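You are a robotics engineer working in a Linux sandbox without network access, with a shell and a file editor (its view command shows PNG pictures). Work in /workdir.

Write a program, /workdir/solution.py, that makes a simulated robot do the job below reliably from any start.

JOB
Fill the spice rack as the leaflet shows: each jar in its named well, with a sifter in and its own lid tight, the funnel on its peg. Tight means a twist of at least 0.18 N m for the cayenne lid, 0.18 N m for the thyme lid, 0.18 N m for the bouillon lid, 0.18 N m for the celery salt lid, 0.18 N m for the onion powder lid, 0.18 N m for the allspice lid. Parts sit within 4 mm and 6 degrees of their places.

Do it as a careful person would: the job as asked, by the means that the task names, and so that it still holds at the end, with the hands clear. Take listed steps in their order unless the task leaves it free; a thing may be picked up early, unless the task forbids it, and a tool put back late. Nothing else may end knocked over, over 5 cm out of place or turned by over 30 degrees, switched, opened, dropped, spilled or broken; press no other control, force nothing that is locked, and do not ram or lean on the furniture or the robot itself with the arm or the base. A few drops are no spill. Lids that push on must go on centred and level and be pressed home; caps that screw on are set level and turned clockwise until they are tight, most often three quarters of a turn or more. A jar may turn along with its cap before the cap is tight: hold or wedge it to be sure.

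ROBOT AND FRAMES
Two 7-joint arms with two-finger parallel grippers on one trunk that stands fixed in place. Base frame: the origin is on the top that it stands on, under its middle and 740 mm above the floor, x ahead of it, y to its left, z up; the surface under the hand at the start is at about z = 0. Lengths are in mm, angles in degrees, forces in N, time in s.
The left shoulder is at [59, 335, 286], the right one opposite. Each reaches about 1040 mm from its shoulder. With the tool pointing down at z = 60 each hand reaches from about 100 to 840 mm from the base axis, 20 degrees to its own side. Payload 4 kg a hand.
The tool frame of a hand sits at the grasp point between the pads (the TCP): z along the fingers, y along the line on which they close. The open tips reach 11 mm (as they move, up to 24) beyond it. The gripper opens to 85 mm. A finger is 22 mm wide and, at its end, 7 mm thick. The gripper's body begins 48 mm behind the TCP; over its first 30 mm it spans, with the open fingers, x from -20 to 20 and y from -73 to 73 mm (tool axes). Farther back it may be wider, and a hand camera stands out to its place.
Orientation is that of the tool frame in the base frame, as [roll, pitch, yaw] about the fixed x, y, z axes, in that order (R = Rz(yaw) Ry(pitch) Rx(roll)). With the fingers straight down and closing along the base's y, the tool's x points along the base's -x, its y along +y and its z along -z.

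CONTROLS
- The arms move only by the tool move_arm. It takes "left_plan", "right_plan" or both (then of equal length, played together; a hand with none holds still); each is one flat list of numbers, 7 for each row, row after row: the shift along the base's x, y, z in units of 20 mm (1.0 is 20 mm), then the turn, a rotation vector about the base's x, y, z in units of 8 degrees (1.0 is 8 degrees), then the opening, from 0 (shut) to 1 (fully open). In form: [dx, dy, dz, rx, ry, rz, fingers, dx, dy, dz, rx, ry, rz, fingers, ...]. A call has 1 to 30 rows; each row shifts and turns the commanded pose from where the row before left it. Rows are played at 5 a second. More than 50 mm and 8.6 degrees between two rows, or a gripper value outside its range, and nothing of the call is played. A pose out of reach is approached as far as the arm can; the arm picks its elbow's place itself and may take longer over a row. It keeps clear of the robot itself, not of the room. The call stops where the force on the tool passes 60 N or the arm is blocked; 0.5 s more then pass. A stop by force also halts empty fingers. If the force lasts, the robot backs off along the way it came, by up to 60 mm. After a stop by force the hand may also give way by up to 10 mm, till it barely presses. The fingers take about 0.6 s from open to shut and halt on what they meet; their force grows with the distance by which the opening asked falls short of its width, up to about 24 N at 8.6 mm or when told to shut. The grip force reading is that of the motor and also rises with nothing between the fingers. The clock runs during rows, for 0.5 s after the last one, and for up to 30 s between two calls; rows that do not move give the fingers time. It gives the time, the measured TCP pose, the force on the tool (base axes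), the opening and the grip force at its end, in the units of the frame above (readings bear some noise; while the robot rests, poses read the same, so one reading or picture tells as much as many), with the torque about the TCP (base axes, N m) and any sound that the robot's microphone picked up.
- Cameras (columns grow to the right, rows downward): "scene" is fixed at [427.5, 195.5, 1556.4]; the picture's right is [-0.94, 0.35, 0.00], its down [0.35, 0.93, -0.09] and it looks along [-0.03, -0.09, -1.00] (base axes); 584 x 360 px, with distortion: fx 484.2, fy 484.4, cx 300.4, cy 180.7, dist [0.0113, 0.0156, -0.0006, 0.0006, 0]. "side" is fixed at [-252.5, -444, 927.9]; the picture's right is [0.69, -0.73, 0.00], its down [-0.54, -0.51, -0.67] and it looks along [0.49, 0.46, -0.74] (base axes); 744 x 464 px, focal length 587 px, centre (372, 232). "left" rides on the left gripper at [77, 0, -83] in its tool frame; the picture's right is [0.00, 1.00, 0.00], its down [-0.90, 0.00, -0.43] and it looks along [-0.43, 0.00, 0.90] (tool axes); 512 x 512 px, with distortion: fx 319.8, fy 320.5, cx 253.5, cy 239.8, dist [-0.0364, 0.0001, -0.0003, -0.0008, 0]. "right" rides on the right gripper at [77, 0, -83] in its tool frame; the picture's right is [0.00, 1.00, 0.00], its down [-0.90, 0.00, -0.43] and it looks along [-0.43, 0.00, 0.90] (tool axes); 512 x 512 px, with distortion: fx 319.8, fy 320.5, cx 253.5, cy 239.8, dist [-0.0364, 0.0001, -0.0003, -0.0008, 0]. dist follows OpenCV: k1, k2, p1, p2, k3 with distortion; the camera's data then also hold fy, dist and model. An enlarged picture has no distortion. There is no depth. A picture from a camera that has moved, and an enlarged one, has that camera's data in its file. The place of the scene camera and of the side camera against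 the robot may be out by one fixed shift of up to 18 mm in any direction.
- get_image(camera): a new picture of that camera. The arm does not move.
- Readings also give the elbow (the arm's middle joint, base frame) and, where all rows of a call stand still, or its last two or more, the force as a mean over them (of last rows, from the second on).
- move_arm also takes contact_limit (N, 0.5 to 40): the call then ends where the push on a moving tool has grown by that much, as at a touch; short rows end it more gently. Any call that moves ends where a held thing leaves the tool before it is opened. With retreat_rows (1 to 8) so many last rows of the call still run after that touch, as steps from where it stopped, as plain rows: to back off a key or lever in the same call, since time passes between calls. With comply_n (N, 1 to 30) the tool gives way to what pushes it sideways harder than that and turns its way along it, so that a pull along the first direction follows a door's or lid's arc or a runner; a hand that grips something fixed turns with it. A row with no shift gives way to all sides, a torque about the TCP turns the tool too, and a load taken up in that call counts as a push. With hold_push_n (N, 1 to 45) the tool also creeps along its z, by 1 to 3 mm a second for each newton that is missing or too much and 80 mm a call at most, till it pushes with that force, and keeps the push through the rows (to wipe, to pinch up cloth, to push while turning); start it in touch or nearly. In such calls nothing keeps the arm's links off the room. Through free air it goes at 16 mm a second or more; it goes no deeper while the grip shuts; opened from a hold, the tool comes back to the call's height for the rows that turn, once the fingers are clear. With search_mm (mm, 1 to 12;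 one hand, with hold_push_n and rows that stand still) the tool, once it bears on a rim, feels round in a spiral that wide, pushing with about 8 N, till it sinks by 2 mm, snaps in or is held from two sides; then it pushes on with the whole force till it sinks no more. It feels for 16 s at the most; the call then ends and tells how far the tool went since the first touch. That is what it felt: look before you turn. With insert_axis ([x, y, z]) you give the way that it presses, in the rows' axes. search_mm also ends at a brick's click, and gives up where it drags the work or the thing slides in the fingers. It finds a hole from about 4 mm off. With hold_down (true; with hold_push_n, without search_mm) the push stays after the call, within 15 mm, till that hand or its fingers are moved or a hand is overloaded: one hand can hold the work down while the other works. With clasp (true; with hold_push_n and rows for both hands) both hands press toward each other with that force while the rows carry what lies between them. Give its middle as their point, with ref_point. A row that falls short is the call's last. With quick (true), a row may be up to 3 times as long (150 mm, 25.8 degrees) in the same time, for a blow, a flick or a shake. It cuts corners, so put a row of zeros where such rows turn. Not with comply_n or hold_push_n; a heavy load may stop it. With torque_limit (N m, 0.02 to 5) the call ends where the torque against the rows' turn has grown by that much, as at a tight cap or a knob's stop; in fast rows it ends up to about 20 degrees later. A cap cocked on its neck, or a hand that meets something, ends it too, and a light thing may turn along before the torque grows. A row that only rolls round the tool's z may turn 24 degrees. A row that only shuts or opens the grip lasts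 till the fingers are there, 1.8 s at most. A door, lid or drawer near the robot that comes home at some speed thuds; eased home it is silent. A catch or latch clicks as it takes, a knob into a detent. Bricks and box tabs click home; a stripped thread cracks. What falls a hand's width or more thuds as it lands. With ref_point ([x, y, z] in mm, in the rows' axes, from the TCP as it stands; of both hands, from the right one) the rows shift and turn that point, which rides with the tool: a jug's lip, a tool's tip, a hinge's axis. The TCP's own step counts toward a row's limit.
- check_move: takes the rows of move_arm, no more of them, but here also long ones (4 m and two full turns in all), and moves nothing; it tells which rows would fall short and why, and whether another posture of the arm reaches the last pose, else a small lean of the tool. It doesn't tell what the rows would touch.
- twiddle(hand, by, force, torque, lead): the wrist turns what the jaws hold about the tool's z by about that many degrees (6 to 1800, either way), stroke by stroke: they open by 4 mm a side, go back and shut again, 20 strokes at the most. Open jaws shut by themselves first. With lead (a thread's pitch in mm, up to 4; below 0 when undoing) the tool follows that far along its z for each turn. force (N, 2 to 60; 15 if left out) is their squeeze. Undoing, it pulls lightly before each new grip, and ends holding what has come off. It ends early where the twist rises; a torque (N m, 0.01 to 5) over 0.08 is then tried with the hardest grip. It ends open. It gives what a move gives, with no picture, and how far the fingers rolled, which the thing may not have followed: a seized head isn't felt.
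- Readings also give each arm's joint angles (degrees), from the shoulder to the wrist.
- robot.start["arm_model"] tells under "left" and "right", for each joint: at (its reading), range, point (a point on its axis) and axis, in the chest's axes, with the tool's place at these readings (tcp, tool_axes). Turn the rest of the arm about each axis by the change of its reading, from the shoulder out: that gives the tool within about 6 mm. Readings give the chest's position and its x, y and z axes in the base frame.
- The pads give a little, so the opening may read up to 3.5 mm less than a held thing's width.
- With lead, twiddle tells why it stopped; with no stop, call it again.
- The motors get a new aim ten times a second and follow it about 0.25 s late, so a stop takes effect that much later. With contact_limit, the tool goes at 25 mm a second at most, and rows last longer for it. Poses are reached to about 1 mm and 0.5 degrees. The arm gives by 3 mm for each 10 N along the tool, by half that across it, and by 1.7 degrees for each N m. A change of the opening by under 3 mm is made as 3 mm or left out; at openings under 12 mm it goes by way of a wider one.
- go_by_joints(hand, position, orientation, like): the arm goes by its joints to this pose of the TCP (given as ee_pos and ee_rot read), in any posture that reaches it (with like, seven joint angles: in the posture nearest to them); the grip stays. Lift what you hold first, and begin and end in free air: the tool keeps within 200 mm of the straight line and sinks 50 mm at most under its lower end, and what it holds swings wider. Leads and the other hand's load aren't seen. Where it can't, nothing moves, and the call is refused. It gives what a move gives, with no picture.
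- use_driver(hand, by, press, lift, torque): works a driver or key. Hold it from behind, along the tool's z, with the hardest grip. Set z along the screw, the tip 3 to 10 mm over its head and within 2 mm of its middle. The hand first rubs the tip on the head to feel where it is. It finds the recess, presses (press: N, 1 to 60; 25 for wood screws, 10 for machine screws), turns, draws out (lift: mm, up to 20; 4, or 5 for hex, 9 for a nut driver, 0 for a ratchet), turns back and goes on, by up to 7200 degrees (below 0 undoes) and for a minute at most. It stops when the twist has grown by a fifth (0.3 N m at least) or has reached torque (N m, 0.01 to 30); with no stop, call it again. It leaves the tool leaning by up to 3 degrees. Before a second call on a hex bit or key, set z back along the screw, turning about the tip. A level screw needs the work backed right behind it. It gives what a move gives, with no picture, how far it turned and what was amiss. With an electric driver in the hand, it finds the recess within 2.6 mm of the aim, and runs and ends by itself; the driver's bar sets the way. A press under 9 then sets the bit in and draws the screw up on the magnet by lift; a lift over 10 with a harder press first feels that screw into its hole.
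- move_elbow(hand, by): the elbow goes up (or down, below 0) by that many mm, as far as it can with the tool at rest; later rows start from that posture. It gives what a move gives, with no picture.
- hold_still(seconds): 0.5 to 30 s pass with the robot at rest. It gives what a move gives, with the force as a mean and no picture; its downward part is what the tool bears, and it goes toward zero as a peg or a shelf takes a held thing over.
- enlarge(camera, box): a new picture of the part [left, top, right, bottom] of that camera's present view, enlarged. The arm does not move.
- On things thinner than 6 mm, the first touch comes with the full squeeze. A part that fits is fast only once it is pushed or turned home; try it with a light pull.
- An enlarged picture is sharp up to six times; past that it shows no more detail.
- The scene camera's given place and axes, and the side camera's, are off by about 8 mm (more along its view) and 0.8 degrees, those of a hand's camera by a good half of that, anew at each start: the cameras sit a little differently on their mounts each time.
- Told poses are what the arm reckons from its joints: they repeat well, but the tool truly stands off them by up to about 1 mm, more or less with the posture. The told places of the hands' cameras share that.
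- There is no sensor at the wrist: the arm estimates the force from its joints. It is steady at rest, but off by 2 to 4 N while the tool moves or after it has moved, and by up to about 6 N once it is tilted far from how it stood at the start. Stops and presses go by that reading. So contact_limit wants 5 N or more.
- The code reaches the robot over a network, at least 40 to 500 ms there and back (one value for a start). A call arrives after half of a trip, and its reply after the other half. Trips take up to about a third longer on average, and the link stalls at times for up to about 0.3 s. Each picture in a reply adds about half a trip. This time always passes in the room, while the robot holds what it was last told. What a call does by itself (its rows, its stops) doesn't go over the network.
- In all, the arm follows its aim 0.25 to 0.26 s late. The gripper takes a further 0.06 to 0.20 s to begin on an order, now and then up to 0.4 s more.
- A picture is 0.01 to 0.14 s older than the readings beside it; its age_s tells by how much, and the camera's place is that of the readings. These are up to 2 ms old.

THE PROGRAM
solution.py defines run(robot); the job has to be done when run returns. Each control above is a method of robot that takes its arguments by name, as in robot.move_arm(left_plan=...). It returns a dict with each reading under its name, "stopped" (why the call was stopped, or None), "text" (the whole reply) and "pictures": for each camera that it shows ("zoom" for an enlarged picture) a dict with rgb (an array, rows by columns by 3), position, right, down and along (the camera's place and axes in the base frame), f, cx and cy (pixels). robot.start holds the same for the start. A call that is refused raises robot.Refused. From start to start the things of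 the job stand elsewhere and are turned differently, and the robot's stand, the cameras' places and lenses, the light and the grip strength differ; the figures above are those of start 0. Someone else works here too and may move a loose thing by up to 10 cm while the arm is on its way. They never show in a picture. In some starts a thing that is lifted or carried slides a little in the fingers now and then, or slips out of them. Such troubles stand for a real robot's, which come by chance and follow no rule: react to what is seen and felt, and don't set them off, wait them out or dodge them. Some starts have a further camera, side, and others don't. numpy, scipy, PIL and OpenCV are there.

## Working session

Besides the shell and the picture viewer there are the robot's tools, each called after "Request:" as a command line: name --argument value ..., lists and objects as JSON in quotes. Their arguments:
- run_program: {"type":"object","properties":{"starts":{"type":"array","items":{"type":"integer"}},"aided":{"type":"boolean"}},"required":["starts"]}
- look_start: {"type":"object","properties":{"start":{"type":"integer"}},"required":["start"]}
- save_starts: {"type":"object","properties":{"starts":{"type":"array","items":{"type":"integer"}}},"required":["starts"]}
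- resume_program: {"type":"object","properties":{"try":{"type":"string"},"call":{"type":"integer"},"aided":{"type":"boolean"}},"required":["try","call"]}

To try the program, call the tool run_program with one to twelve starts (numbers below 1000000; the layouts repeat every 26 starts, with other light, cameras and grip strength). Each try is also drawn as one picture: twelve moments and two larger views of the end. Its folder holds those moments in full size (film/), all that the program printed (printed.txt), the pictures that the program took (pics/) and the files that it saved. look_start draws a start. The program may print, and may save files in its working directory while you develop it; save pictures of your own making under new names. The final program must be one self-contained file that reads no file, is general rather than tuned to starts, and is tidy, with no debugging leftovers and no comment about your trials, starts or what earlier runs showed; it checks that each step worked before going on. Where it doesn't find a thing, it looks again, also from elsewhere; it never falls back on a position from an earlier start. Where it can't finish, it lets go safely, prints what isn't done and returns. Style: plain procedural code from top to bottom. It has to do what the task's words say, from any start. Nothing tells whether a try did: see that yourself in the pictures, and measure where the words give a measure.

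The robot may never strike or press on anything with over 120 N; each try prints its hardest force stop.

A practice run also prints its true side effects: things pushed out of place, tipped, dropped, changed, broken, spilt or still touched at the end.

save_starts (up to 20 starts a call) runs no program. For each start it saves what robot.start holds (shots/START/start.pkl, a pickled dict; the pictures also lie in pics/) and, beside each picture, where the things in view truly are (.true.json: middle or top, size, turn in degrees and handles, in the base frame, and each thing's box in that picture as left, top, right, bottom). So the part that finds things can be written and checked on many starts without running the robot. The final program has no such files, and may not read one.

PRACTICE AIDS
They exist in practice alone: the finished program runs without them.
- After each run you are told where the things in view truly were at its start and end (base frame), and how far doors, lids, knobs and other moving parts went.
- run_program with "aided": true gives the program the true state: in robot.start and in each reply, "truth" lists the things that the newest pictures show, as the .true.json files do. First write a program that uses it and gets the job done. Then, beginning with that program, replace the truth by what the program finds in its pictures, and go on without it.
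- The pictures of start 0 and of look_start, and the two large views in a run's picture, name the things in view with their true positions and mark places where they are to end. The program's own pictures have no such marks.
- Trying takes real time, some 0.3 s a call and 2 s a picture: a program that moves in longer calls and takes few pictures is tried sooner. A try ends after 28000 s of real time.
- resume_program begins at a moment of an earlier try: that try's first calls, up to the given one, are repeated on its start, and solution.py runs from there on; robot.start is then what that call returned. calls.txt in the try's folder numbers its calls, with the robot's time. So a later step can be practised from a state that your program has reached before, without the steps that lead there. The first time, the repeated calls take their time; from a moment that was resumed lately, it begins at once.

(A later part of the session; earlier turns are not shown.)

```bash
cd /workdir; cat src/4_look.py
```

```text
# ---------------------------------------------------------------------------------------------
# Looking around
# ---------------------------------------------------------------------------------------------

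def snapshot(hand):
    picture = call("get_image", camera=hand)["pictures"][hand]
    if hand not in world["wood"]:
        world["wood"][hand] = wood_colour([picture])
    return make_view(picture, world["wood"][hand], world["mount"][hand], tool(hand), reading(hand, "grip_width"))


def usable(hand, stances, room=25):
    """Those of the stances that the empty hand can take."""
    stances = [s for s in stances if in_reach(hand, s)]
    if not stances:
        return []
    gaps = clearance(stances, hand_points(FULL_OPENING), obstacles() + arm_solids(other_hand(hand)))
    return [s for s, gap in zip(stances, gaps) if gap >= room]


def viewpoint(point, height, azimuth):
    """The upright stance that brings a point to the middle of the picture's open part."""
    return np.array([*(point[:2] + spin(azimuth)[:2, 0] * (0.22 * height - 65)), height, azimuth, 0])


def park(hand, work=()):
    """Take the hand out of the way, high up on its own side and far from the places of work."""
    def distance(stance):
        return min([np.hypot(*(stance[:2] - place[:2])) for place in [world["rack"], *work]] + [420])

    places = [around_shoulder(hand, radius, around, 380) for around in (45, 70, 20, 95, -10, -35) for radius in (320, 240, 170)]
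    places = sorted(usable(hand, places, 45), key=lambda place: -distance(place))
    if any(np.linalg.norm(place[:3] - tool(hand)[0]) < 10 and distance(place) > distance(places[0]) - 30 for place in places):
        return
    any(travel(hand, place) for place in places)


def views_from(hand, choices):
    """A picture from the first usable stance of each list."""
    world["opening"][hand] = FULL_OPENING if not held(hand) else 0
    for stances in choices:
        if any(travel(hand, stance) for stance in usable(hand, stances, 35)[:2]):
            yield snapshot(hand)


def views_round(hand, point, heights):
    """Pictures of a place from all round."""
    outward, sense = bearing(point[:2] - shoulder(hand)[:2]), -1 if turn_now(hand) > 0 else 1
    return views_from(hand, [[viewpoint(point, z, outward + sense * turned) for z in (height, 200, 330, 420)]
                             for turned, height in zip((-135, -45, 45, 135), heights)])


def sweep(hand, height, turned, angles):
    """Pictures from a circle round the shoulder, drawn in where something is in the way."""
    turned *= 1 if hand == "left" else -1
    return views_from(hand, [[around_shoulder(hand, radius, around, height, turned) for radius in (400, 310, 220)]
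                             for around in angles])


def first_views():
    """Draw both hands up and back, where nothing can be in the way, and look over the table."""
    for hand in sorted(HANDS, key=lambda h: -abs(tool(h)[0][1])):
        start, goal = stance_of(hand), np.array([260, 220 if hand == "left" else -220, 460, 180, -10])
        up = raised(start, max(340 - start[2], 0))
        play(hand, [up] + swing(hand, up, goal, turn_now(hand), 0))
        square_elbow(hand)
    return {hand: [snapshot(hand)] for hand in HANDS}


def calibrate(hand, views):
    """Fit the camera's mount, and with it the rack's place, to all views that show the empty rack."""
    shape, sightings = rack_outline(), []
    for view in views:
        score, place = find_rack(view)
        if score > 0.6:
            pose, fit = fit_outline(view, shape, standing(place), (8, 8, 6, 1.5, 1.5, 3), 4)
            if fit > 0.6:
                sightings.append((view, find_edges(view, shape, pose, 1.5), pose[[0, 1, 5]]))
    sightings = [s for s in sightings if np.hypot(*(s[2] - sightings[-1][2])[:2]) < 30]
    if not sightings:
        return
    known = world["calibrated"] and np.hypot(*(world["rack"] - sightings[-1][2])[:2]) < 15

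    def misses(figures):
        mount, place, strays = figures[:6], figures[6:9], figures[9:].reshape(-1, 3)
        parts = [edge_misses(mounted(view, mount), shape, standing(place) + [*stray, 0, 0, 0], edges)[edges[2] > 0.06]
                 for (view, edges, _), stray in zip(sightings, strays)]
        return np.concatenate([np.arcsinh(part / 0.4) * 0.4 / 0.6 for part in parts]
                              + [mount / [3, 3, 4, 0.5, 0.5, 0.5], strays.ravel() / 0.4,
                                 known * wrap(place - world["rack"]) / [0.7, 0.7, 0.2]])

    figures = least_squares(misses, np.r_[np.zeros(6), sightings[-1][2], np.zeros(3 * len(sightings))]).x
    world["mount"][hand] = figures[:6]
    if not known and len(sightings) > 2:
        world["rack"], world["calibrated"] = figures[6:9], True


def get_bearings():
    """Find the rack, the leaflet and the loose things, and calibrate both cameras; tells whether the rack is there."""
    views = first_views()
    score, rack = max((find_rack(views[hand][0]) for hand in HANDS), key=lambda found: found[0])
    for hand, around in itertools.product(HANDS, (-40, 0, 40)):
        if score < 0.6:
            for view in views_from(hand, [[around_shoulder(hand, 200, around, 480)]]):
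                views[hand].append(view)
                score, rack = max((score, rack), find_rack(view), key=lambda found: found[0])
    if score < 0.6:
        return False
    score, leaflet = find_leaflet(views["left"] + views["right"], rack)
    if score < 0.25:
        away = rack[2] + (0 if (spin(rack[2]) @ [0, 1, 0])[:2] @ rack[:2] > 0 else 180)
        leaflet = np.array([*placed((0, 100, 0), (*rack[:2], away))[:2], away])
    world.update(rack=rack, leaflet=leaflet)
    for hand in sorted(HANDS, key=lambda h: np.hypot(*(rack - shoulder(h))[:2])):
        park(other_hand(hand))
        views[hand] += views_round(hand, placed((-32, 0, 0), world["rack"]), (260, 180, 260, 180))
        views[hand] += sweep(hand, 400, 90, (-85, -45, -5, 35, 75, 115))
        calibrate(hand, views[hand])
    take_note([mounted(view, world["mount"][hand]) for hand in HANDS for view in views[hand]])
    return True


# ---------------------------------------------------------------------------------------------
# Keeping track of the things
# ---------------------------------------------------------------------------------------------

def sort_for(kind, spice):
    """The sort of thing that a step needs; the sifters are all alike."""
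    return {"kind": kind, "spice": None if kind == "sifter" else spice}


def is_like(one, other, within=None):
    alike = (one["kind"], one["spice"]) == (other["kind"], other["spice"])
    return alike and (within is None or np.hypot(*(one["pose"] - other["pose"])[:2]) < within)


def without(things, thing):
    return [other for other in things if other is not thing]


def is_loose(thing):
    return not thing["hand"] and not thing["seat"]


def has_fallen(thing):
    """Whether a loose thing does anything but stand upright on the table."""
    return not thing["seat"] and (thing["pose"][4] != 0 or abs(thing["pose"][2]) > 1)


def one_is_missing(sort):
    return sum(is_like(sort, thing) for thing in world["things"]) < (len(SPICES) if sort["kind"] == "sifter" else 1)


def explained(sighting, solids):
    """Whether the line of sight through a sighting's top meets one of these solids."""
    camera = sighting["camera"]
    ray = sighting["pose"][:3] + [0, 0, SHAPES[sighting["kind"]][2] - 6] - camera
    points = camera + np.linspace(0.2, -camera[2] / ray[2], 100)[:, None] * ray
    return any(distances(points, solid).min() < 0 for solid in solids)


def evidence(sightings):
    return max(s["score"] for s in sightings) + 0.03 * min(len(sightings) - 1, 3)


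def is_doubtful(sighting):
    return sum(is_like(sighting, miss, 15) for miss in world["misses"]) > 2


def add_thing(sort, pose):
    world["things"].append({"kind": sort["kind"], "spice": sort["spice"], "pose": pose, "hand": None, "seat": None})


def take_note(views):
    """Bring the list of things that stand on the table up to date with what these views show."""
    solids = fixtures() + [thing_solid(thing) for thing in world["things"] if thing["seat"] or (is_loose(thing) and has_fallen(thing))]
    sightings = [s for view in views for s in find_things(view) if not explained(s, solids) and not is_doubtful(s)]
    unseen = []
    for thing in filter(is_loose, world["things"]):
        if any(is_like(s, thing, 8) and s["score"] > 0.7 for s in sightings):
            solids.append(thing_solid(thing))
        elif not has_fallen(thing):
            unseen.append(thing)
    sightings = [s for s in sightings if not explained(s, solids)]
    while sightings:
        group = max(([other for other in sightings if is_like(s, other, 10)] for s in sightings), key=evidence)
        if evidence(group) < 0.82:
            return
        best = max(group, key=lambda s: s["score"])
        found = dict(best, pose=np.r_[np.median([s["pose"][:2] for s in group], 0), best["pose"][2:]])
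        gone = [t for t in unseen if is_like(t, found, 35) or (not one_is_missing(found) and is_like(t, found, 150)
                and any(in_sight(view, posed(body_points(t["kind"]), t["pose"])).all() for view in views))]
        accepted = gone or one_is_missing(found)
        if gone:
            thing = min(gone, key=lambda t: np.linalg.norm((t["pose"] - found["pose"])[:2]))
            thing["pose"] = found["pose"]
            unseen = without(unseen, thing)
        elif accepted:
            add_thing(found, found["pose"])
            world["ground"].append(found["pose"][:2])
        sightings = [s for s in sightings if not is_like(s, found, 10) and s is not best
                     and not (accepted and explained(s, [thing_solid(found)]))]


def landing_places(step):
    """A grid over the work place: on the table, on the rack and on what is in it."""
    span = np.arange(-650, 650, step)
    spots = placed(grid(span, span, [0]), world["rack"])
    for solid in rack_solids(world["rack"])[:3] + [thing_solid(thing) for thing in world["things"] if thing["seat"]]:
        over = distances(spots * [1, 1, 0] + [0, 0, solid[0][2]], solid) < 0
        spots[over, 2] = np.maximum(spots[over, 2], solid[0][2] + solid[2][2])
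    return spots.reshape(len(span), len(span), 3)


def find_fallen(views, sort):
    """Add a thing that has fallen to the list, if these views agree on where and how it lies."""
    kind, spice, step = sort["kind"], sort["spice"], 4
    known = [t for t in world["things"] if not t["hand"] and (not t["seat"] or is_like(t, sort))]
    views = [hiding(view, known) for view in views]
    spots, colour = landing_places(step), SPICES[spice][0] if spice else "white"
    pixels = [project(view, spots + [0, 0, 36 if kind == "jar" else 14]) for view in views]
    votes, seen = (sum(sample(view[name] & view["open"], p) for view, p in zip(views, pixels)) for name in (colour, "open"))
    inside, outside = (cv2.filter2D(votes / np.maximum(seen, 2), -1, ring_kernel(*radii, step)) for radii in ((0, 12), (40, 50)))
    solids, matches = fixtures(), []
    for cell in peaks(inside - outside, 0.25, 5)[:12]:
        watching = [view for view in views if in_sight(view, spots[cell][None] + [0, 0, 14])[0]]
        if len(watching) > 1 and all(distances(spots[cell] + [0, 0, 14], solid) > 8 for solid in solids):
            pose, likeness = match_resting(watching, kind, spice, spots[cell])
            note("candidate", kind, spots[cell], middle_of(kind, pose), pose[4:], len(watching), likeness)
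            if likeness > (0.58 if len(watching) > 2 else 0.66) and not is_doubtful(dict(sort, pose=pose)):
                matches.append((likeness, pose))
    if matches:
        add_thing(sort, max(matches, key=lambda match: match[0])[1])


def look_for(sorts, hand, near=None, fallen=True):
    """Look from one place after another, round a place or all over, until none of these sorts is missing."""
    for hand in (hand, other_hand(hand)):
        if not any(map(one_is_missing, sorts)):
            break
        if near is None:
            park(other_hand(hand))
            views = itertools.chain(sweep(hand, 300, -90, (135, 100, 65, 30, -5, -40, -70, -100, -130)),
                                    sweep(hand, 330, 0, (-130, -100, -65, -30, 5, 40, 75, 110)))
        else:
            park(other_hand(hand), [near])
            above = [viewpoint(near, z, stance_of(hand)[3]) for z in (260, 330)]
            views = itertools.chain(views_from(hand, [above]), views_round(hand, near, (300,) * 4))
        recent = []
        for view in views:
            take_note([view])
            recent = recent[-4:] + [view]
            for sort in sorts:
                if fallen and len(recent) > 2 and one_is_missing(sort):
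                    find_fallen(recent, sort)
            if not any(map(one_is_missing, sorts)):
                break


def look_again(hand, thing):
    """Strike a thing off the list, and look for it round the place where it was last."""
    world["things"] = without(world["things"], thing)
    look_for([thing], hand, middle_of(thing["kind"], thing["pose"]))
```

```bash
cd /workdir; cat src/5_task.py
```

```text
# ---------------------------------------------------------------------------------------------
# Picking up and setting down. A grip is the held thing's foot in the tool frame and the lean at
# which the tool holds it upright.
# ---------------------------------------------------------------------------------------------

def grasp_stance(thing, azimuth, lean):
    """Where the tool takes a thing; deeper on one that has fallen, but clear of what it lies on."""
    kind, pose = thing["kind"], thing["pose"]
    height, _, width = GRIPS[kind]
    tips = np.array([*posed(np.array([0, 0, height]), pose), azimuth, lean])
    if has_fallen(thing):
        tips = backed(tips, -7)
        tips[2] = max(tips[2], lowest(kind, pose) + (1.5 if lean else 3) + 11 * abs(np.sin(np.radians(lean))))
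    return backed(tips, tip_reach(width))


def grip_on(tool_pose, pose):
    position, axes = tool_pose
    foot, top = (posed(np.array([[0, 0, 0], [0, 0, 1]]), pose) - position) @ axes
    return foot, np.degrees(np.arctan2((top - foot)[0], -(top - foot)[2]))


def held_pose(thing):
    (position, axes), stance = tool(thing["hand"]), stance_of(thing["hand"])
    return np.array([*position + axes @ thing["grip"][0], 0, wrap(thing["grip"][1] - stance[4]), stance[3]])


def holding_stance(grip, foot, azimuth, pitch=0):
    """The stance in which a thing held by this grip has its foot at that point, upright or with that pitch."""
    lean = np.clip(wrap(grip[1] - pitch), LEANS[0], LEANS[-1])
    return np.array([*foot[:3] - heading(azimuth, lean) @ grip[0], azimuth, lean])


def landing(grip):
    """The pitch nearest to upright in which the hand can lay down what it holds by this grip."""
    return next(pitch for pitch in (0, 90, -90, 180) if LEANS[0] - 12 < wrap(grip[1] - pitch) < LEANS[-1] + 12)


def holds(hand, kind):
    return reading(hand, "grip_width") > 0.7 * GRIPS[kind][2]


def ranked(hand, stances, opening, solids, rises):
    """The stances that the hand can come down to along its own axis, each with a cost, best first."""
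    stances = [s for s in stances if all(in_reach(hand, backed(s, rise)) for rise in rises)]
    if not stances:
        return []
    points, parked = hand_points(opening), shoulder(other_hand(hand))
    solids = solids + [rod(parked, parked + [0, 0, 480], 90)]
    rooms = np.min([clearance([backed(s, rise) for s in stances], points, solids) for rise in rises], 0)
    spans = [np.linalg.norm(wrist_from_shoulder(hand, backed(s, rises[-1]))) for s in stances]
    costs = [40 / min(room, 20) + abs(wrist_turn(hand, s)) / 60 + abs(s[4]) / 10 + max(span - 670, 290 - span, 0) / 10
             if room > 2 else np.inf for s, room, span in zip(stances, rooms, spans)]
    return [(costs[i], stances[i]) for i in np.argsort(costs) if costs[i] < np.inf]


def has_failed(hand, stance):
    changes = [stance - failed for other, failed in world["failed"] if other == hand]
    return any(np.linalg.norm(change[:3]) < 15 and (abs(wrap(change[3:])) < (20, 8)).all() for change in changes)


def is_hidden(thing, stance, solids):
    """Whether something would stand between the camera and a thing on the way down to it."""
    shares = np.linspace(0, 0.8, 9)[:, None]
    cameras = [backed(stance, rise)[:3] + heading(*stance[3:]) @ CAMERA for rise in (FIRST_LOOK, LAST_LOOK)]
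    rays = np.array([camera + shares * (middle_of(thing["kind"], thing["pose"]) - camera) for camera in cameras])
    return any((distances(rays, solid) < 20 * shares.T).any() for solid in solids)


def grasps(hand, thing, leans):
    """The hand's ways to take a thing, each with a cost; best are those that keep it in sight and let it be stood upright."""
    pose, solids = thing["pose"], obstacles(thing)
    step = 180 if pose[4] % 180 else 90 if thing["kind"] == "jar" else 15
    stances = [grasp_stance(thing, azimuth, lean) for lean in leans for azimuth in pose[5] + np.arange(0, 360, step)]
    options = ranked(hand, [s for s in stances if not has_failed(hand, s)], GRIPS[thing["kind"]][1], solids, (0, 25, 60, FIRST_LOOK))
    near = [solid for solid in solids if distances(pose[:3], solid) < 250]
    options = [(cost + abs(landing(grip_on(tool_at(s), pose))) / 3 + 20 * is_hidden(thing, s, near), s) for cost, s in options]
    return sorted(options, key=lambda option: option[0])


def right_way_up(view, spice, pose):
    """A lid's pose, turned over if the end that the camera sees tells so."""
    ray = camera_from(view, pose) - [0, 0, LID_HEIGHT / 2]
    if abs(ray[2]) < 0.25 * np.linalg.norm(ray):
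        return pose
    facing, away = (pose, turned_over("lid", pose))[::1 if ray[2] > 0 else -1]
    finer, _ = measure(view, "lid", spice, facing, (3, 3, 0, 0, 0, 5 * (pose[4] % 180 != 0)), 3)
    note("hollow", hollowness(view, finer))
    return away if hollowness(view, finer) > 0.5 else facing


def locate(view, thing):
    """A thing's pose from close by, or None if it isn't at its place."""
    kind, spice, pose = thing["kind"], thing["spice"], thing["pose"]
    if kind == "sifter":
        spots = np.r_[middle_of(kind, pose)[:2], lowest(kind, pose)] + grid((0, -8, 8), (0, -8, 8), [0])
        fits = [measure(view, kind, spice, resting(kind, spot, pitch, pose[5]), (8, 8, 0, 0, 0, 0), 5) for pitch in (0, 180) for spot in spots]
        flat, score = max(fits, key=lambda fit: fit[1])
        note("locate flat", flat, (flat - pose)[:2], score)
        if pose[4] % 180 == 0 or score > 0.8:
            return flat if score > 0.6 else None
    if has_fallen(thing):
        score = match_paint([view], kind, spice, [pose], 4)[1]
        found = score > 0.45
    else:
        pose, score = recognise(view, kind, spice, pose, pose[5] + np.arange(-45, 45, 3))
        found = score > (0.4 if kind == "funnel" else 0.6)
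        if kind == "jar":
            finer, fit = measure(view, kind, spice, pose, (2, 2, 0, 0, 0, 4), 2.5)
            pose, score = (finer, score) if fit > 0.6 else match_resting([view], kind, spice, pose[:3])
            found = score > (0.8 if pose[4] else 0.6)
    note("locate", kind, spice, pose, (pose - thing["pose"])[[0, 1, 5]], score)
    if found and kind == "lid":
        return right_way_up(view, spice, pose)
    return pose if found else None


def go_down(hand, thing, stance):
    """Bring the open fingers down round a thing, looking twice on the way; gives what went wrong, or None."""
    for rise in (LAST_LOOK, 0):
        view, expected = snapshot(hand), thing["pose"]
        if rise:
            take_note([view])
        pose = locate(view, thing)
        if pose is None:
            return "not there" if rise else "lost from sight"
        thing["pose"] = pose
        twist = wrap(pose[5] - expected[5], 90) if thing["kind"] == "jar" else 0
        if np.linalg.norm((pose - expected)[:5]) > 8 or abs(twist) > 16:
            return "moved"
        stance = grasp_stance(thing, stance[3] + twist, stance[4])
        if slide(hand, backed(stance, rise), 15, contact_limit=7):
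            return "blocked"
    return None


def close_on(hand, thing):
    """Shut the fingers and tell whether they have the thing; a sifter that feels too narrow is upside down."""
    kind = thing["kind"]
    set_fingers(hand, 0)
    spare = reading(hand, "grip_width") - GRIPS[kind][2]
    if not holds(hand, kind) or (spare > 4 and not has_fallen(thing)):
        set_fingers(hand, GRIPS[kind][1])
        return False
    if kind == "sifter" and spare < -4 and not has_fallen(thing):
        thing["pose"] = turned_over(kind, thing["pose"])
    offset, lean = grip_on(tool(hand), thing["pose"])
    thing.update(hand=hand, grip=(offset * [1, 0, 1], lean))
    return True


def pick_up(hand, thing, stance):
    """Take a loose thing; tells whether the hand has it."""
    world["opening"][hand], world["hand"] = GRIPS[thing["kind"]][1], hand
    park(other_hand(hand), [stance])
    if not travel(hand, backed(stance, FIRST_LOOK)):
        world["failed"].append((hand, stance))
        return False
    trouble = go_down(hand, thing, stance)
    if not trouble and close_on(hand, thing):
        slide(hand, raised(stance_of(hand), 20), 10)
        return still_holds(hand, thing)
    note("grasp failed", trouble, thing["kind"], stance_of(hand) - stance, reading(hand, "grip_width"))
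    slide(hand, backed(stance, FIRST_LOOK))
    if trouble != "moved":
        world["failed"].append((hand, stance))
        if trouble == "not there" or has_fallen(thing):
            world["misses"].append(thing)
        if trouble != "blocked" or has_fallen(thing):
            look_again(hand, thing)
    return False


def still_holds(hand, thing):
    """Whether the thing is still in the hand; if it has slipped out, look for it."""
    if holds(hand, thing["kind"]):
        return True
    note("slipped", thing["kind"], stance_of(hand), reading(hand, "grip_width"))
    thing["pose"], thing["hand"] = held_pose(thing), None
    look_again(hand, thing)
    return False


def let_go(hand, thing, rise):
    thing["pose"], thing["hand"] = held_pose(thing), None
    set_fingers(hand, GRIPS[thing["kind"]][2] + 12)
    slide(hand, backed(stance_of(hand), rise), 25)


def free_spots():
    """Bare places on the table among the things that stood there, each with the room round it."""
    ground = np.array(world["ground"])
    hull = cv2.convexHull(np.float32([*ground, world["rack"][:2]]))
    spots = grid(*(np.arange(low, high, 30) for low, high in zip(ground.min(0), ground.max(0))), [0])
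    spots = np.array([s for s in spots if cv2.pointPolygonTest(hull, tuple(s[:2]), True) > 15
                      and np.hypot(*(ground - s[:2]).T).min() < 110] + [[*place, 0] for place in ground])
    rooms = np.min([distances(spots + [0, 0, z], solid) for solid in obstacles() for z in (10, 90)], 0)
    return [(spot, room) for spot, room in zip(spots, rooms) if room > 35]


def set_down(hand, thing, takers):
    """Lay the held thing on a bare spot, as upright as may be and where one of the takers gets it well."""
    def rough_cost(spot, room):
        reaches = {h: np.hypot(*(spot - shoulder(h))[:2]) for h in HANDS}
        return (np.linalg.norm(spot - tool(hand)[0]) / 60 - min(room, 90) / 5 + max(reaches[hand] - 620, 0) / 5
                + 50 * (not any(280 < reaches[taker] < 650 for taker in takers)))

    kind, pitch = thing["kind"], landing(thing["grip"])
    solids, options = obstacles(), []
    for spot, room in sorted(free_spots(), key=lambda free: rough_cost(*free))[:24]:
        stances = [holding_stance(thing["grip"], resting(kind, spot, pitch, azimuth), azimuth, pitch) for azimuth in range(0, 360, 30)]
        for cost, stance in ranked(hand, stances, GRIPS[kind][1], solids, (0, 25, 60, FIRST_LOOK))[:2]:
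            there = dict(thing, pose=resting(kind, spot, pitch, stance[3]))
            next_cost = min([c for taker in takers for c, _ in grasps(taker, there, LEANS[::2] if pitch else [0])[:1]] + [70])
            options.append((rough_cost(spot, room) + cost + next_cost, stance))
    for _, stance in sorted(options, key=lambda option: option[0]):
        park(other_hand(hand), [stance])
        if travel(hand, raised(stance, 20)) or not holds(hand, kind):
            break
    if still_holds(hand, thing):
        slide(hand, raised(stance_of(hand), -lowest(kind, held_pose(thing)) - 10), 3, contact_limit=6)
        let_go(hand, thing, FIRST_LOOK)
        thing["pose"] = resting(kind, middle_of(kind, thing["pose"]) * [1, 1, 0], pitch, thing["pose"][5])
        if pitch % 180:
            look_again(hand, thing)


# ---------------------------------------------------------------------------------------------
# Fitting the parts into the rack
# ---------------------------------------------------------------------------------------------

def seat_pose(kind, spice):
    """Where a part's foot rests in the rack; for a lid, where it meets the thread."""
    foot = PEG if kind == "funnel" else np.add(SPICES[spice][2], (0, 0, FITS[kind][0] - WELL_DEPTH))
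    return np.array([*placed(foot, world["rack"]), 0, 0, world["rack"][2]])


def placings(hand, kind, spice):
    """Azimuths at which the hand can fit a part, each with a cost, best first."""
    part = {"kind": kind, "seat": (kind, spice), "pose": seat_pose(kind, spice)}
    turns = {"lid": (90 + STROKE / 2, 270 + STROKE / 2), "funnel": (0, 90, 180, 270)}.get(kind, (90, 270))
    stances = [grasp_stance(part, part["pose"][5] + turned, 0) for turned in turns]
    if kind == "lid":
        stances = [s for s in stances if wrist_turn(hand, s) - STROKE > -160]
    return [(cost, stance[3]) for cost, stance in ranked(hand, stances, GRIPS[kind][2] + 10, fixtures(), (0, sum(FITS[kind][1:3])))]


def move_rack(place):
    """Take the rack, and all that is in it, to be at this place."""
    for thing in world["things"]:
        if thing["seat"]:
            inside = (thing["pose"][:3] - [*world["rack"][:2], 0]) @ spin(world["rack"][2])
            thing["pose"] = np.array([*placed(inside, place), 0, 0, place[2]])
    world["rack"] = place


def rack_pose(view, place, doubt):
    filled = [thing for thing in world["things"] if thing["seat"]]
    empty = [spice for spice in SPICES if not any(thing["seat"] == ("jar", spice) for thing in filled)]
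    shape = np.vstack([rack_outline(empty), peg_outline()])
    return fit_outline(hiding(view, filled), shape, standing(place), (doubt, doubt, 1, 0, 0, doubt / 3), doubt)


def find_rack_again(hand):
    for view in views_round(hand, world["rack"], (300,) * 4):
        score, place = find_rack(view)
        if score > 0.4:
            move_rack(place)
            pose, fit = rack_pose(view, place, 5)
            if fit > 0.45:
                move_rack(pose[[0, 1, 5]])
                return


def take_aim(hand, thing, spice):
    """Measure the held part and its seat in one picture; gives the seat's pose, or None if it isn't seen."""
    view, kind = snapshot(hand), thing["kind"]
    pose, fit = measure(view, kind, thing["spice"], held_pose(thing), (4, 4, 1, 0, 3, 0), 3)
    note("held", kind, grip_on(tool(hand), pose)[0] - thing["grip"][0], grip_on(tool(hand), pose)[1] - thing["grip"][1], fit)
    if fit > 0.5:
        thing["grip"] = grip_on(tool(hand), pose)
    thing["pose"], seat = held_pose(thing), seat_pose(kind, spice)
    view = hiding(view, [thing])
    if kind in ("jar", "funnel"):
        pose, fit = rack_pose(view, world["rack"], 3)
        if fit > 0.45:
            move_rack(pose[[0, 1, 5]])
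        found = seat_pose(kind, spice) + [0, 0, pose[2], 0, 0, 0]
    else:
        start = seat_pose(BELOW[kind], spice)
        nearer = [t for t in world["things"] if t["seat"] and np.hypot(*(t["pose"][:2] - view["place"][:2]))
                  < np.hypot(*(start[:2] - view["place"][:2])) - 10]
        pose, fit = measure(hiding(view, nearer), BELOW[kind], spice, start, (3, 3, 1, 0, 0, 1), 3)
        found = seat + [*(pose - start)[:3], 0, 0, 0]
    note("seat", kind, spice, found - seat, fit)
    return found if fit > 0.45 else None


def press(hand, force):
    call("move_arm", **{hand + "_plan": [0.0] * 7 * 6}, hold_push_n=force)


def insert(hand, thing, seat, azimuth, nudges):
    """Ease the part down into its seat, a little to one side and another if it lands on the rim."""
    _, entry, _, force = FITS[thing["kind"]]
    gap = entry + 4
    for nudge in nudges:
        stance = holding_stance(thing["grip"], seat[:3] + nudge, azimuth)
        slide(hand, raised(stance, gap + 4), 20)
        play(hand, [raised(stance, z) for z in np.arange(gap + 1, -6, -3)], contact_limit=8)
        touch = held_pose(thing)[2] - seat[2]
        if touch < entry - 2.5 and holds(hand, thing["kind"]):
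            press(hand, force)
        gap = held_pose(thing)[2] - seat[2]
        note("insert", thing["kind"], nudge[:2], "touch", touch, "gap", gap, stance_of(hand) - stance, reading(hand, "ft_force"))
        if not holds(hand, thing["kind"]):
            return False
        if gap < 2.7:
            return True
    return False


def tighten(hand, lid):
    """Screw the seated lid home, and off again if it jams early; tells whether it is tight."""
    stance, rolled = stance_of(hand), 0
    lid["pose"][:2] -= tool(hand)[1][:2, 1] * lid["grip"][0][1]
    set_fingers(hand, GRIPS["lid"][2] + 9)
    slide(hand, grasp_stance(lid, stance[3], 0))
    for _ in range(4):
        reply = call("twiddle", hand=hand, by=720, force=20, torque=TORQUE, lead=THREAD_LEAD)
        note("twiddle", reply.get("fingers rolled"), reply["stopped"], stance_of(hand) - stance)
        rolled += abs(reply.get("fingers rolled", 0))
        if "rose to the torque" in (reply["stopped"] or ""):
            if rolled > LEAST_TURN:
                return True
            call("twiddle", hand=hand, by=-rolled - 90, force=20, lead=-THREAD_LEAD)
            rolled = 0
    return False


def sits(hand, thing):
    """Whether a fitted part is seen in its place, from close by or else from elsewhere."""
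    seat = thing["pose"]
    for view in itertools.chain([snapshot(hand)], views_round(hand, seat, (seat[2] + 130,) * 4)):
        pose, fit = measure(view, thing["kind"], thing["spice"], seat, (2, 2, 3, 0, 0, 1), 3)
        note("check", thing["kind"], thing["seat"][1], pose - seat, fit)
        if fit > 0.5 and np.hypot(*(pose - seat)[:2]) < 3.5 and abs(pose - seat)[2] < 5:
            return True
    return False


def put_in(hand, thing, spice):
    """Fit the held part into the rack and check it; tells whether it is in."""
    kind = thing["kind"]
    _, entry, hover, _ = FITS[kind]
    for nudges in NUDGES:
        for _, azimuth in placings(hand, kind, spice):
            arrived = travel(hand, raised(holding_stance(thing["grip"], seat_pose(kind, spice), azimuth), entry + hover))
            if not still_holds(hand, thing):
                return False
            if arrived:
                break
        else:
            return False
        seat = take_aim(hand, thing, spice)
        if seat is None:
            find_rack_again(hand)
            continue
        azimuth += wrap(seat[5] + 90 - azimuth, 90) * (kind == "jar")
        if insert(hand, thing, seat, azimuth, nudges):
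            break
        slide(hand, raised(stance_of(hand), hover), 20)
    else:
        return False
    thing.update(seat=(kind, spice), pose=held_pose(thing))
    fast = kind != "lid" or tighten(hand, thing)
    let_go(hand, thing, 60)
    thing["pose"] = seat - [0, 0, THREAD_DEPTH * (kind == "lid"), 0, 0, 0]
    return fast and sits(hand, thing)


# ---------------------------------------------------------------------------------------------
# The job
# ---------------------------------------------------------------------------------------------

def best_grasp(things, takers):
    """What has fallen comes first; else best is an upright hand that can also fit the part."""
    fallen = [thing for thing in things if has_fallen(thing)]
    standing_up = [thing for thing in things if not has_fallen(thing)]
    for choice, hands, leans in ((fallen, HANDS, LEANS), (standing_up, takers, [0]), (standing_up, HANDS, [0]), (standing_up, HANDS, LEANS)):
        options = [(cost + takers.get(hand, 0) + 2 * (hand != world["hand"]), hand, thing, stance)
                   for thing in choice for hand in hands for cost, stance in grasps(hand, thing, leans)[:1]]
        if options:
            return min(options, key=lambda option: option[0])[1:]
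    return None


def fit_part(kind, spice):
    """Find a part, take it and fit it, by way of the table if it has to be righted or handed over; tells whether that worked."""
    sort = sort_for(kind, spice)
    for _ in range(14):
        if not any(is_like(thing, sort) for thing in filter(is_loose, world["things"])):
            look_for([sort], world["hand"])
        things = [thing for thing in filter(is_loose, world["things"]) if is_like(thing, sort)]
        takers = {hand: cost for hand in HANDS for cost, _ in placings(hand, kind, spice)[:1]}
        choice = best_grasp(things, takers) if takers else None
        if choice is None:
            return False
        hand, thing, stance = choice
        note("take", kind, spice, hand, stance, thing["pose"])
        if not pick_up(hand, thing, stance):
            continue
        if hand in takers and stance[4] == 0 and not has_fallen(thing) and put_in(hand, thing, spice):
            return True
        if thing["seat"]:
            return False
        if thing["hand"]:
            set_down(hand, thing, takers)
    return False


def clear_the_way():
    """Move to open ground whatever the jars would shut in once they stand in the rack."""
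    loose = list(world["things"])
    world["things"] += [{"kind": "jar", "pose": seat_pose("jar", spice), "hand": None} for spice in SPICES]
    shut_in = [thing for thing in loose if not any(grasps(hand, thing, [lean]) for lean in LEANS for hand in HANDS)]
    world["things"] = loose
    for thing in shut_in:
        for _ in range(4):
            choice = best_grasp([thing], {}) if any(thing is other for other in world["things"]) else None
            if choice and pick_up(*choice):
                set_down(choice[0], thing, HANDS)
                break


def run(robot):
    world.update(robot=robot, readings=dict(robot.start), opening=dict.fromkeys(HANDS, FULL_OPENING), hand=HANDS[0],
                 wood={}, mount={hand: np.zeros(6) for hand in HANDS}, calibrated=False,
                 rack=None, leaflet=None, things=[], misses=[], failed=[], ground=[])
    if not get_bearings():
        print("Nothing is done: the rack was not found.")
        return
    steps = ([("jar", spice) for spice in SPICES] + [("sifter", spice) for spice in SPICES]
             + [("lid", spice) for spice in LID_ORDER] + [("funnel", None)])
    look_for([sort_for(*step) for step in steps], world["hand"], fallen=False)
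    clear_the_way()
    undone = []
    for kind, spice in steps:
        ready = kind not in BELOW or any(thing["seat"] == (BELOW[kind], spice) for thing in world["things"])
        if not (ready and fit_part(kind, spice)):
            undone.append((kind, spice))
    for hand in (world["hand"], other_hand(world["hand"])):
        park(hand)
    if undone:
        print("Not done:", ", ".join(f"{spice} {kind}" if spice else kind for kind, spice in undone))
    else:
        print("The rack is filled.")
```

```bash
cd /workdir; sed -n 195,310p src/2_vision.py
```

```text
    """The view without the parts that these things cover."""
    hidden = np.zeros(view["open"].shape, np.uint8)
    for thing in things:
        pixels = project(view, posed(body_points(thing["kind"]), thing["pose"]))
        cv2.fillConvexPoly(hidden, cv2.convexHull(pixels.astype(np.int32)), 1)
    return dict(view, open=view["open"] & (cv2.dilate(hidden, np.ones((7, 7), np.uint8)) == 0))


def find_edges(view, shape, pose, reach):
    """For each outline point the nearest strong edge within reach pixels: pixel, normal, strength."""
    pixels, ahead, inside = (project(view, posed(p, pose))
                             for p in (shape[:, 0], shape[:, 0] + shape[:, 1], shape[:, 2]))
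    normals = (ahead - pixels)[:, ::-1] * [1, -1]
    normals /= np.linalg.norm(normals, axis=1, keepdims=True) + 1e-9
    normals *= np.where(((pixels - inside) * normals).sum(1) < 0, -1, 1)[:, None]
    steps = np.arange(-np.ceil(reach) - 1.5, np.ceil(reach) + 1.6, 0.5)
    profile = sample(view["rgb"], pixels[:, None] + steps[:, None] * normals[:, None])
    change = (profile[:, :-4] - profile[:, 4:]) / (profile.mean(1, keepdims=True) + 12)
    cue = shape[:, 3]
    response = np.where(cue.any(1)[:, None], (change * cue[:, None]).sum(2), np.linalg.norm(change, axis=2) / 1.7)
    steps = steps[2:-2]
    before, here, after = response[:, :-2], response[:, 1:-1], response[:, 2:]
    crest = np.where((here >= before) & (here > after), here, 0)
    best = (crest * np.exp(-0.5 * (steps[1:-1] / reach) ** 2)).argmax(1)
    rows = np.arange(len(best))
    before, here, after = before[rows, best], here[rows, best], after[rows, best]
    offset = steps[best + 1] + 0.25 * np.clip((before - after) / np.minimum(before - 2 * here + after, -1e-6), -2, 2)
    return pixels + offset[:, None] * normals, normals, crest[rows, best] * (sample(view["open"], pixels) > 0.9)


def edge_misses(view, shape, pose, edges):
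    return ((project(view, posed(shape[:, 0], pose)) - edges[0]) * edges[1]).sum(1)


def fit_outline(view, shape, pose, doubt, reach, weakest=0.05):
    """Move a thing's pose until its outline lies on the picture's edges.

    doubt says how far off each of the six figures may be (0: fixed), reach how far in mm to look
    for edges at first. Gives the pose and the share of the visible outline that found its edge.
    """
    pose, doubt = np.array(pose, float), np.array(doubt, float)
    free, guess = doubt > 0, pose.copy()
    pixels_per_mm = view["focal"][0] / np.linalg.norm(posed(shape[:, 0].mean(0), pose) - view["place"])
    reach = max(reach * pixels_per_mm, 2.0)
    for width in (reach, max(reach * 0.6, 2.0), max(reach * 0.3, 1.5), 1.5):
        edges = find_edges(view, shape, pose, width)
        good = edges[2] > weakest
        if good.sum() < 8:
            return pose, 0.0
        weights = np.sqrt(np.minimum(edges[2] / (4 * weakest), 1)) * good
        for _ in range(4):
            misses = edge_misses(view, shape, pose, edges)
            slopes = np.array([edge_misses(view, shape, pose + 0.05 * step, edges) - misses
                               for step in np.eye(6)[free]]).T / 0.05
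            trust = weights ** 2 / (1 + (misses / (0.4 * width)) ** 2) / width ** 2
            normal = slopes.T @ (slopes * trust[:, None]) + np.diag(doubt[free] ** -2)
            pull = slopes.T @ (trust * misses) + (pose - guess)[free] / doubt[free] ** 2
            pose[free] -= np.linalg.solve(normal, pull)
    on_edge = good & (abs(edge_misses(view, shape, pose, edges)) < max(1.0, 0.6 * pixels_per_mm))
    seen = in_sight(view, posed(shape[:, 0], pose)).sum()
    return pose, on_edge.sum() / max(seen, min(0.4 * len(shape), 30))


def share(view, colour, points):
    """The share of the visible points that have this colour."""
    pixels = project(view, points)
    seen = sample(view["open"], pixels)
    return (sample(view[colour], pixels) * seen).sum(-1) / np.maximum(seen.sum(-1), 0.3 * seen.shape[-1])


def camera_from(view, pose):
    """The camera's position in a thing's own frame."""
    return (view["place"] - pose[:3]) @ spin(pose[5]) @ turn([pose[3], pose[4], 0])


def bearing(vector):
    return np.degrees(np.arctan2(vector[1], vector[0]))


# ---------------------------------------------------------------------------------------------
# Finding the things
# ---------------------------------------------------------------------------------------------

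def label_middle(spice):
    return np.add(SPICES[spice][2], (0, -35.1, 0))


def rack_outline(empty_wells=tuple(SPICES)):
    parts = [rectangle(label_middle(s), 30.8, 6.9, richer(SPICES[s][0]), (8, 3)) for s in SPICES]
    parts += [rectangle(SPICES[s][2], WELL_HALF, WELL_HALF, DARKER, (4, 4)) for s in empty_wells]
    return np.vstack(parts)


def label_points(spice):
    return label_middle(spice) + grid(np.linspace(-28, 28, 8), [-4, 4], [0])


def find_rack(view):
    """The rack's place from its row of coloured labels, with a score from 0 to 1."""
    best = (0.0, None)
    yaws = np.arange(0, 360, 3.0)
    spins = np.array([spin(yaw) for yaw in yaws])
    for spice in ("thyme", "cayenne", "onion powder", "celery salt"):
        middle = label_middle(spice)
        cells, pixels = table_cells(view, middle[2], 3)
        patch = cv2.morphologyEx(sample(view[SPICES[spice][0]], pixels), cv2.MORPH_CLOSE, np.ones((3, 3)))
        _, _, stats, centres = cv2.connectedComponentsWithStats((patch > 0.4).astype(np.uint8))
        for area, (column, row) in zip(stats[1:, 4], centres[1:]):
            if 35 < area < 190:
                seed = cells[int(round(row)), int(round(column))]
                origins = seed - spins @ middle
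                shares = [sample(view[SPICES[s][0]], project(view, origins[:, None] + label_points(s) @ spins.transpose(0, 2, 1))).mean(1)
                          for s in SPICES]
                scores = np.minimum(shares, 0.7).mean(0) / 0.7
                i = scores.argmax()
                if scores[i] > best[0]:
```

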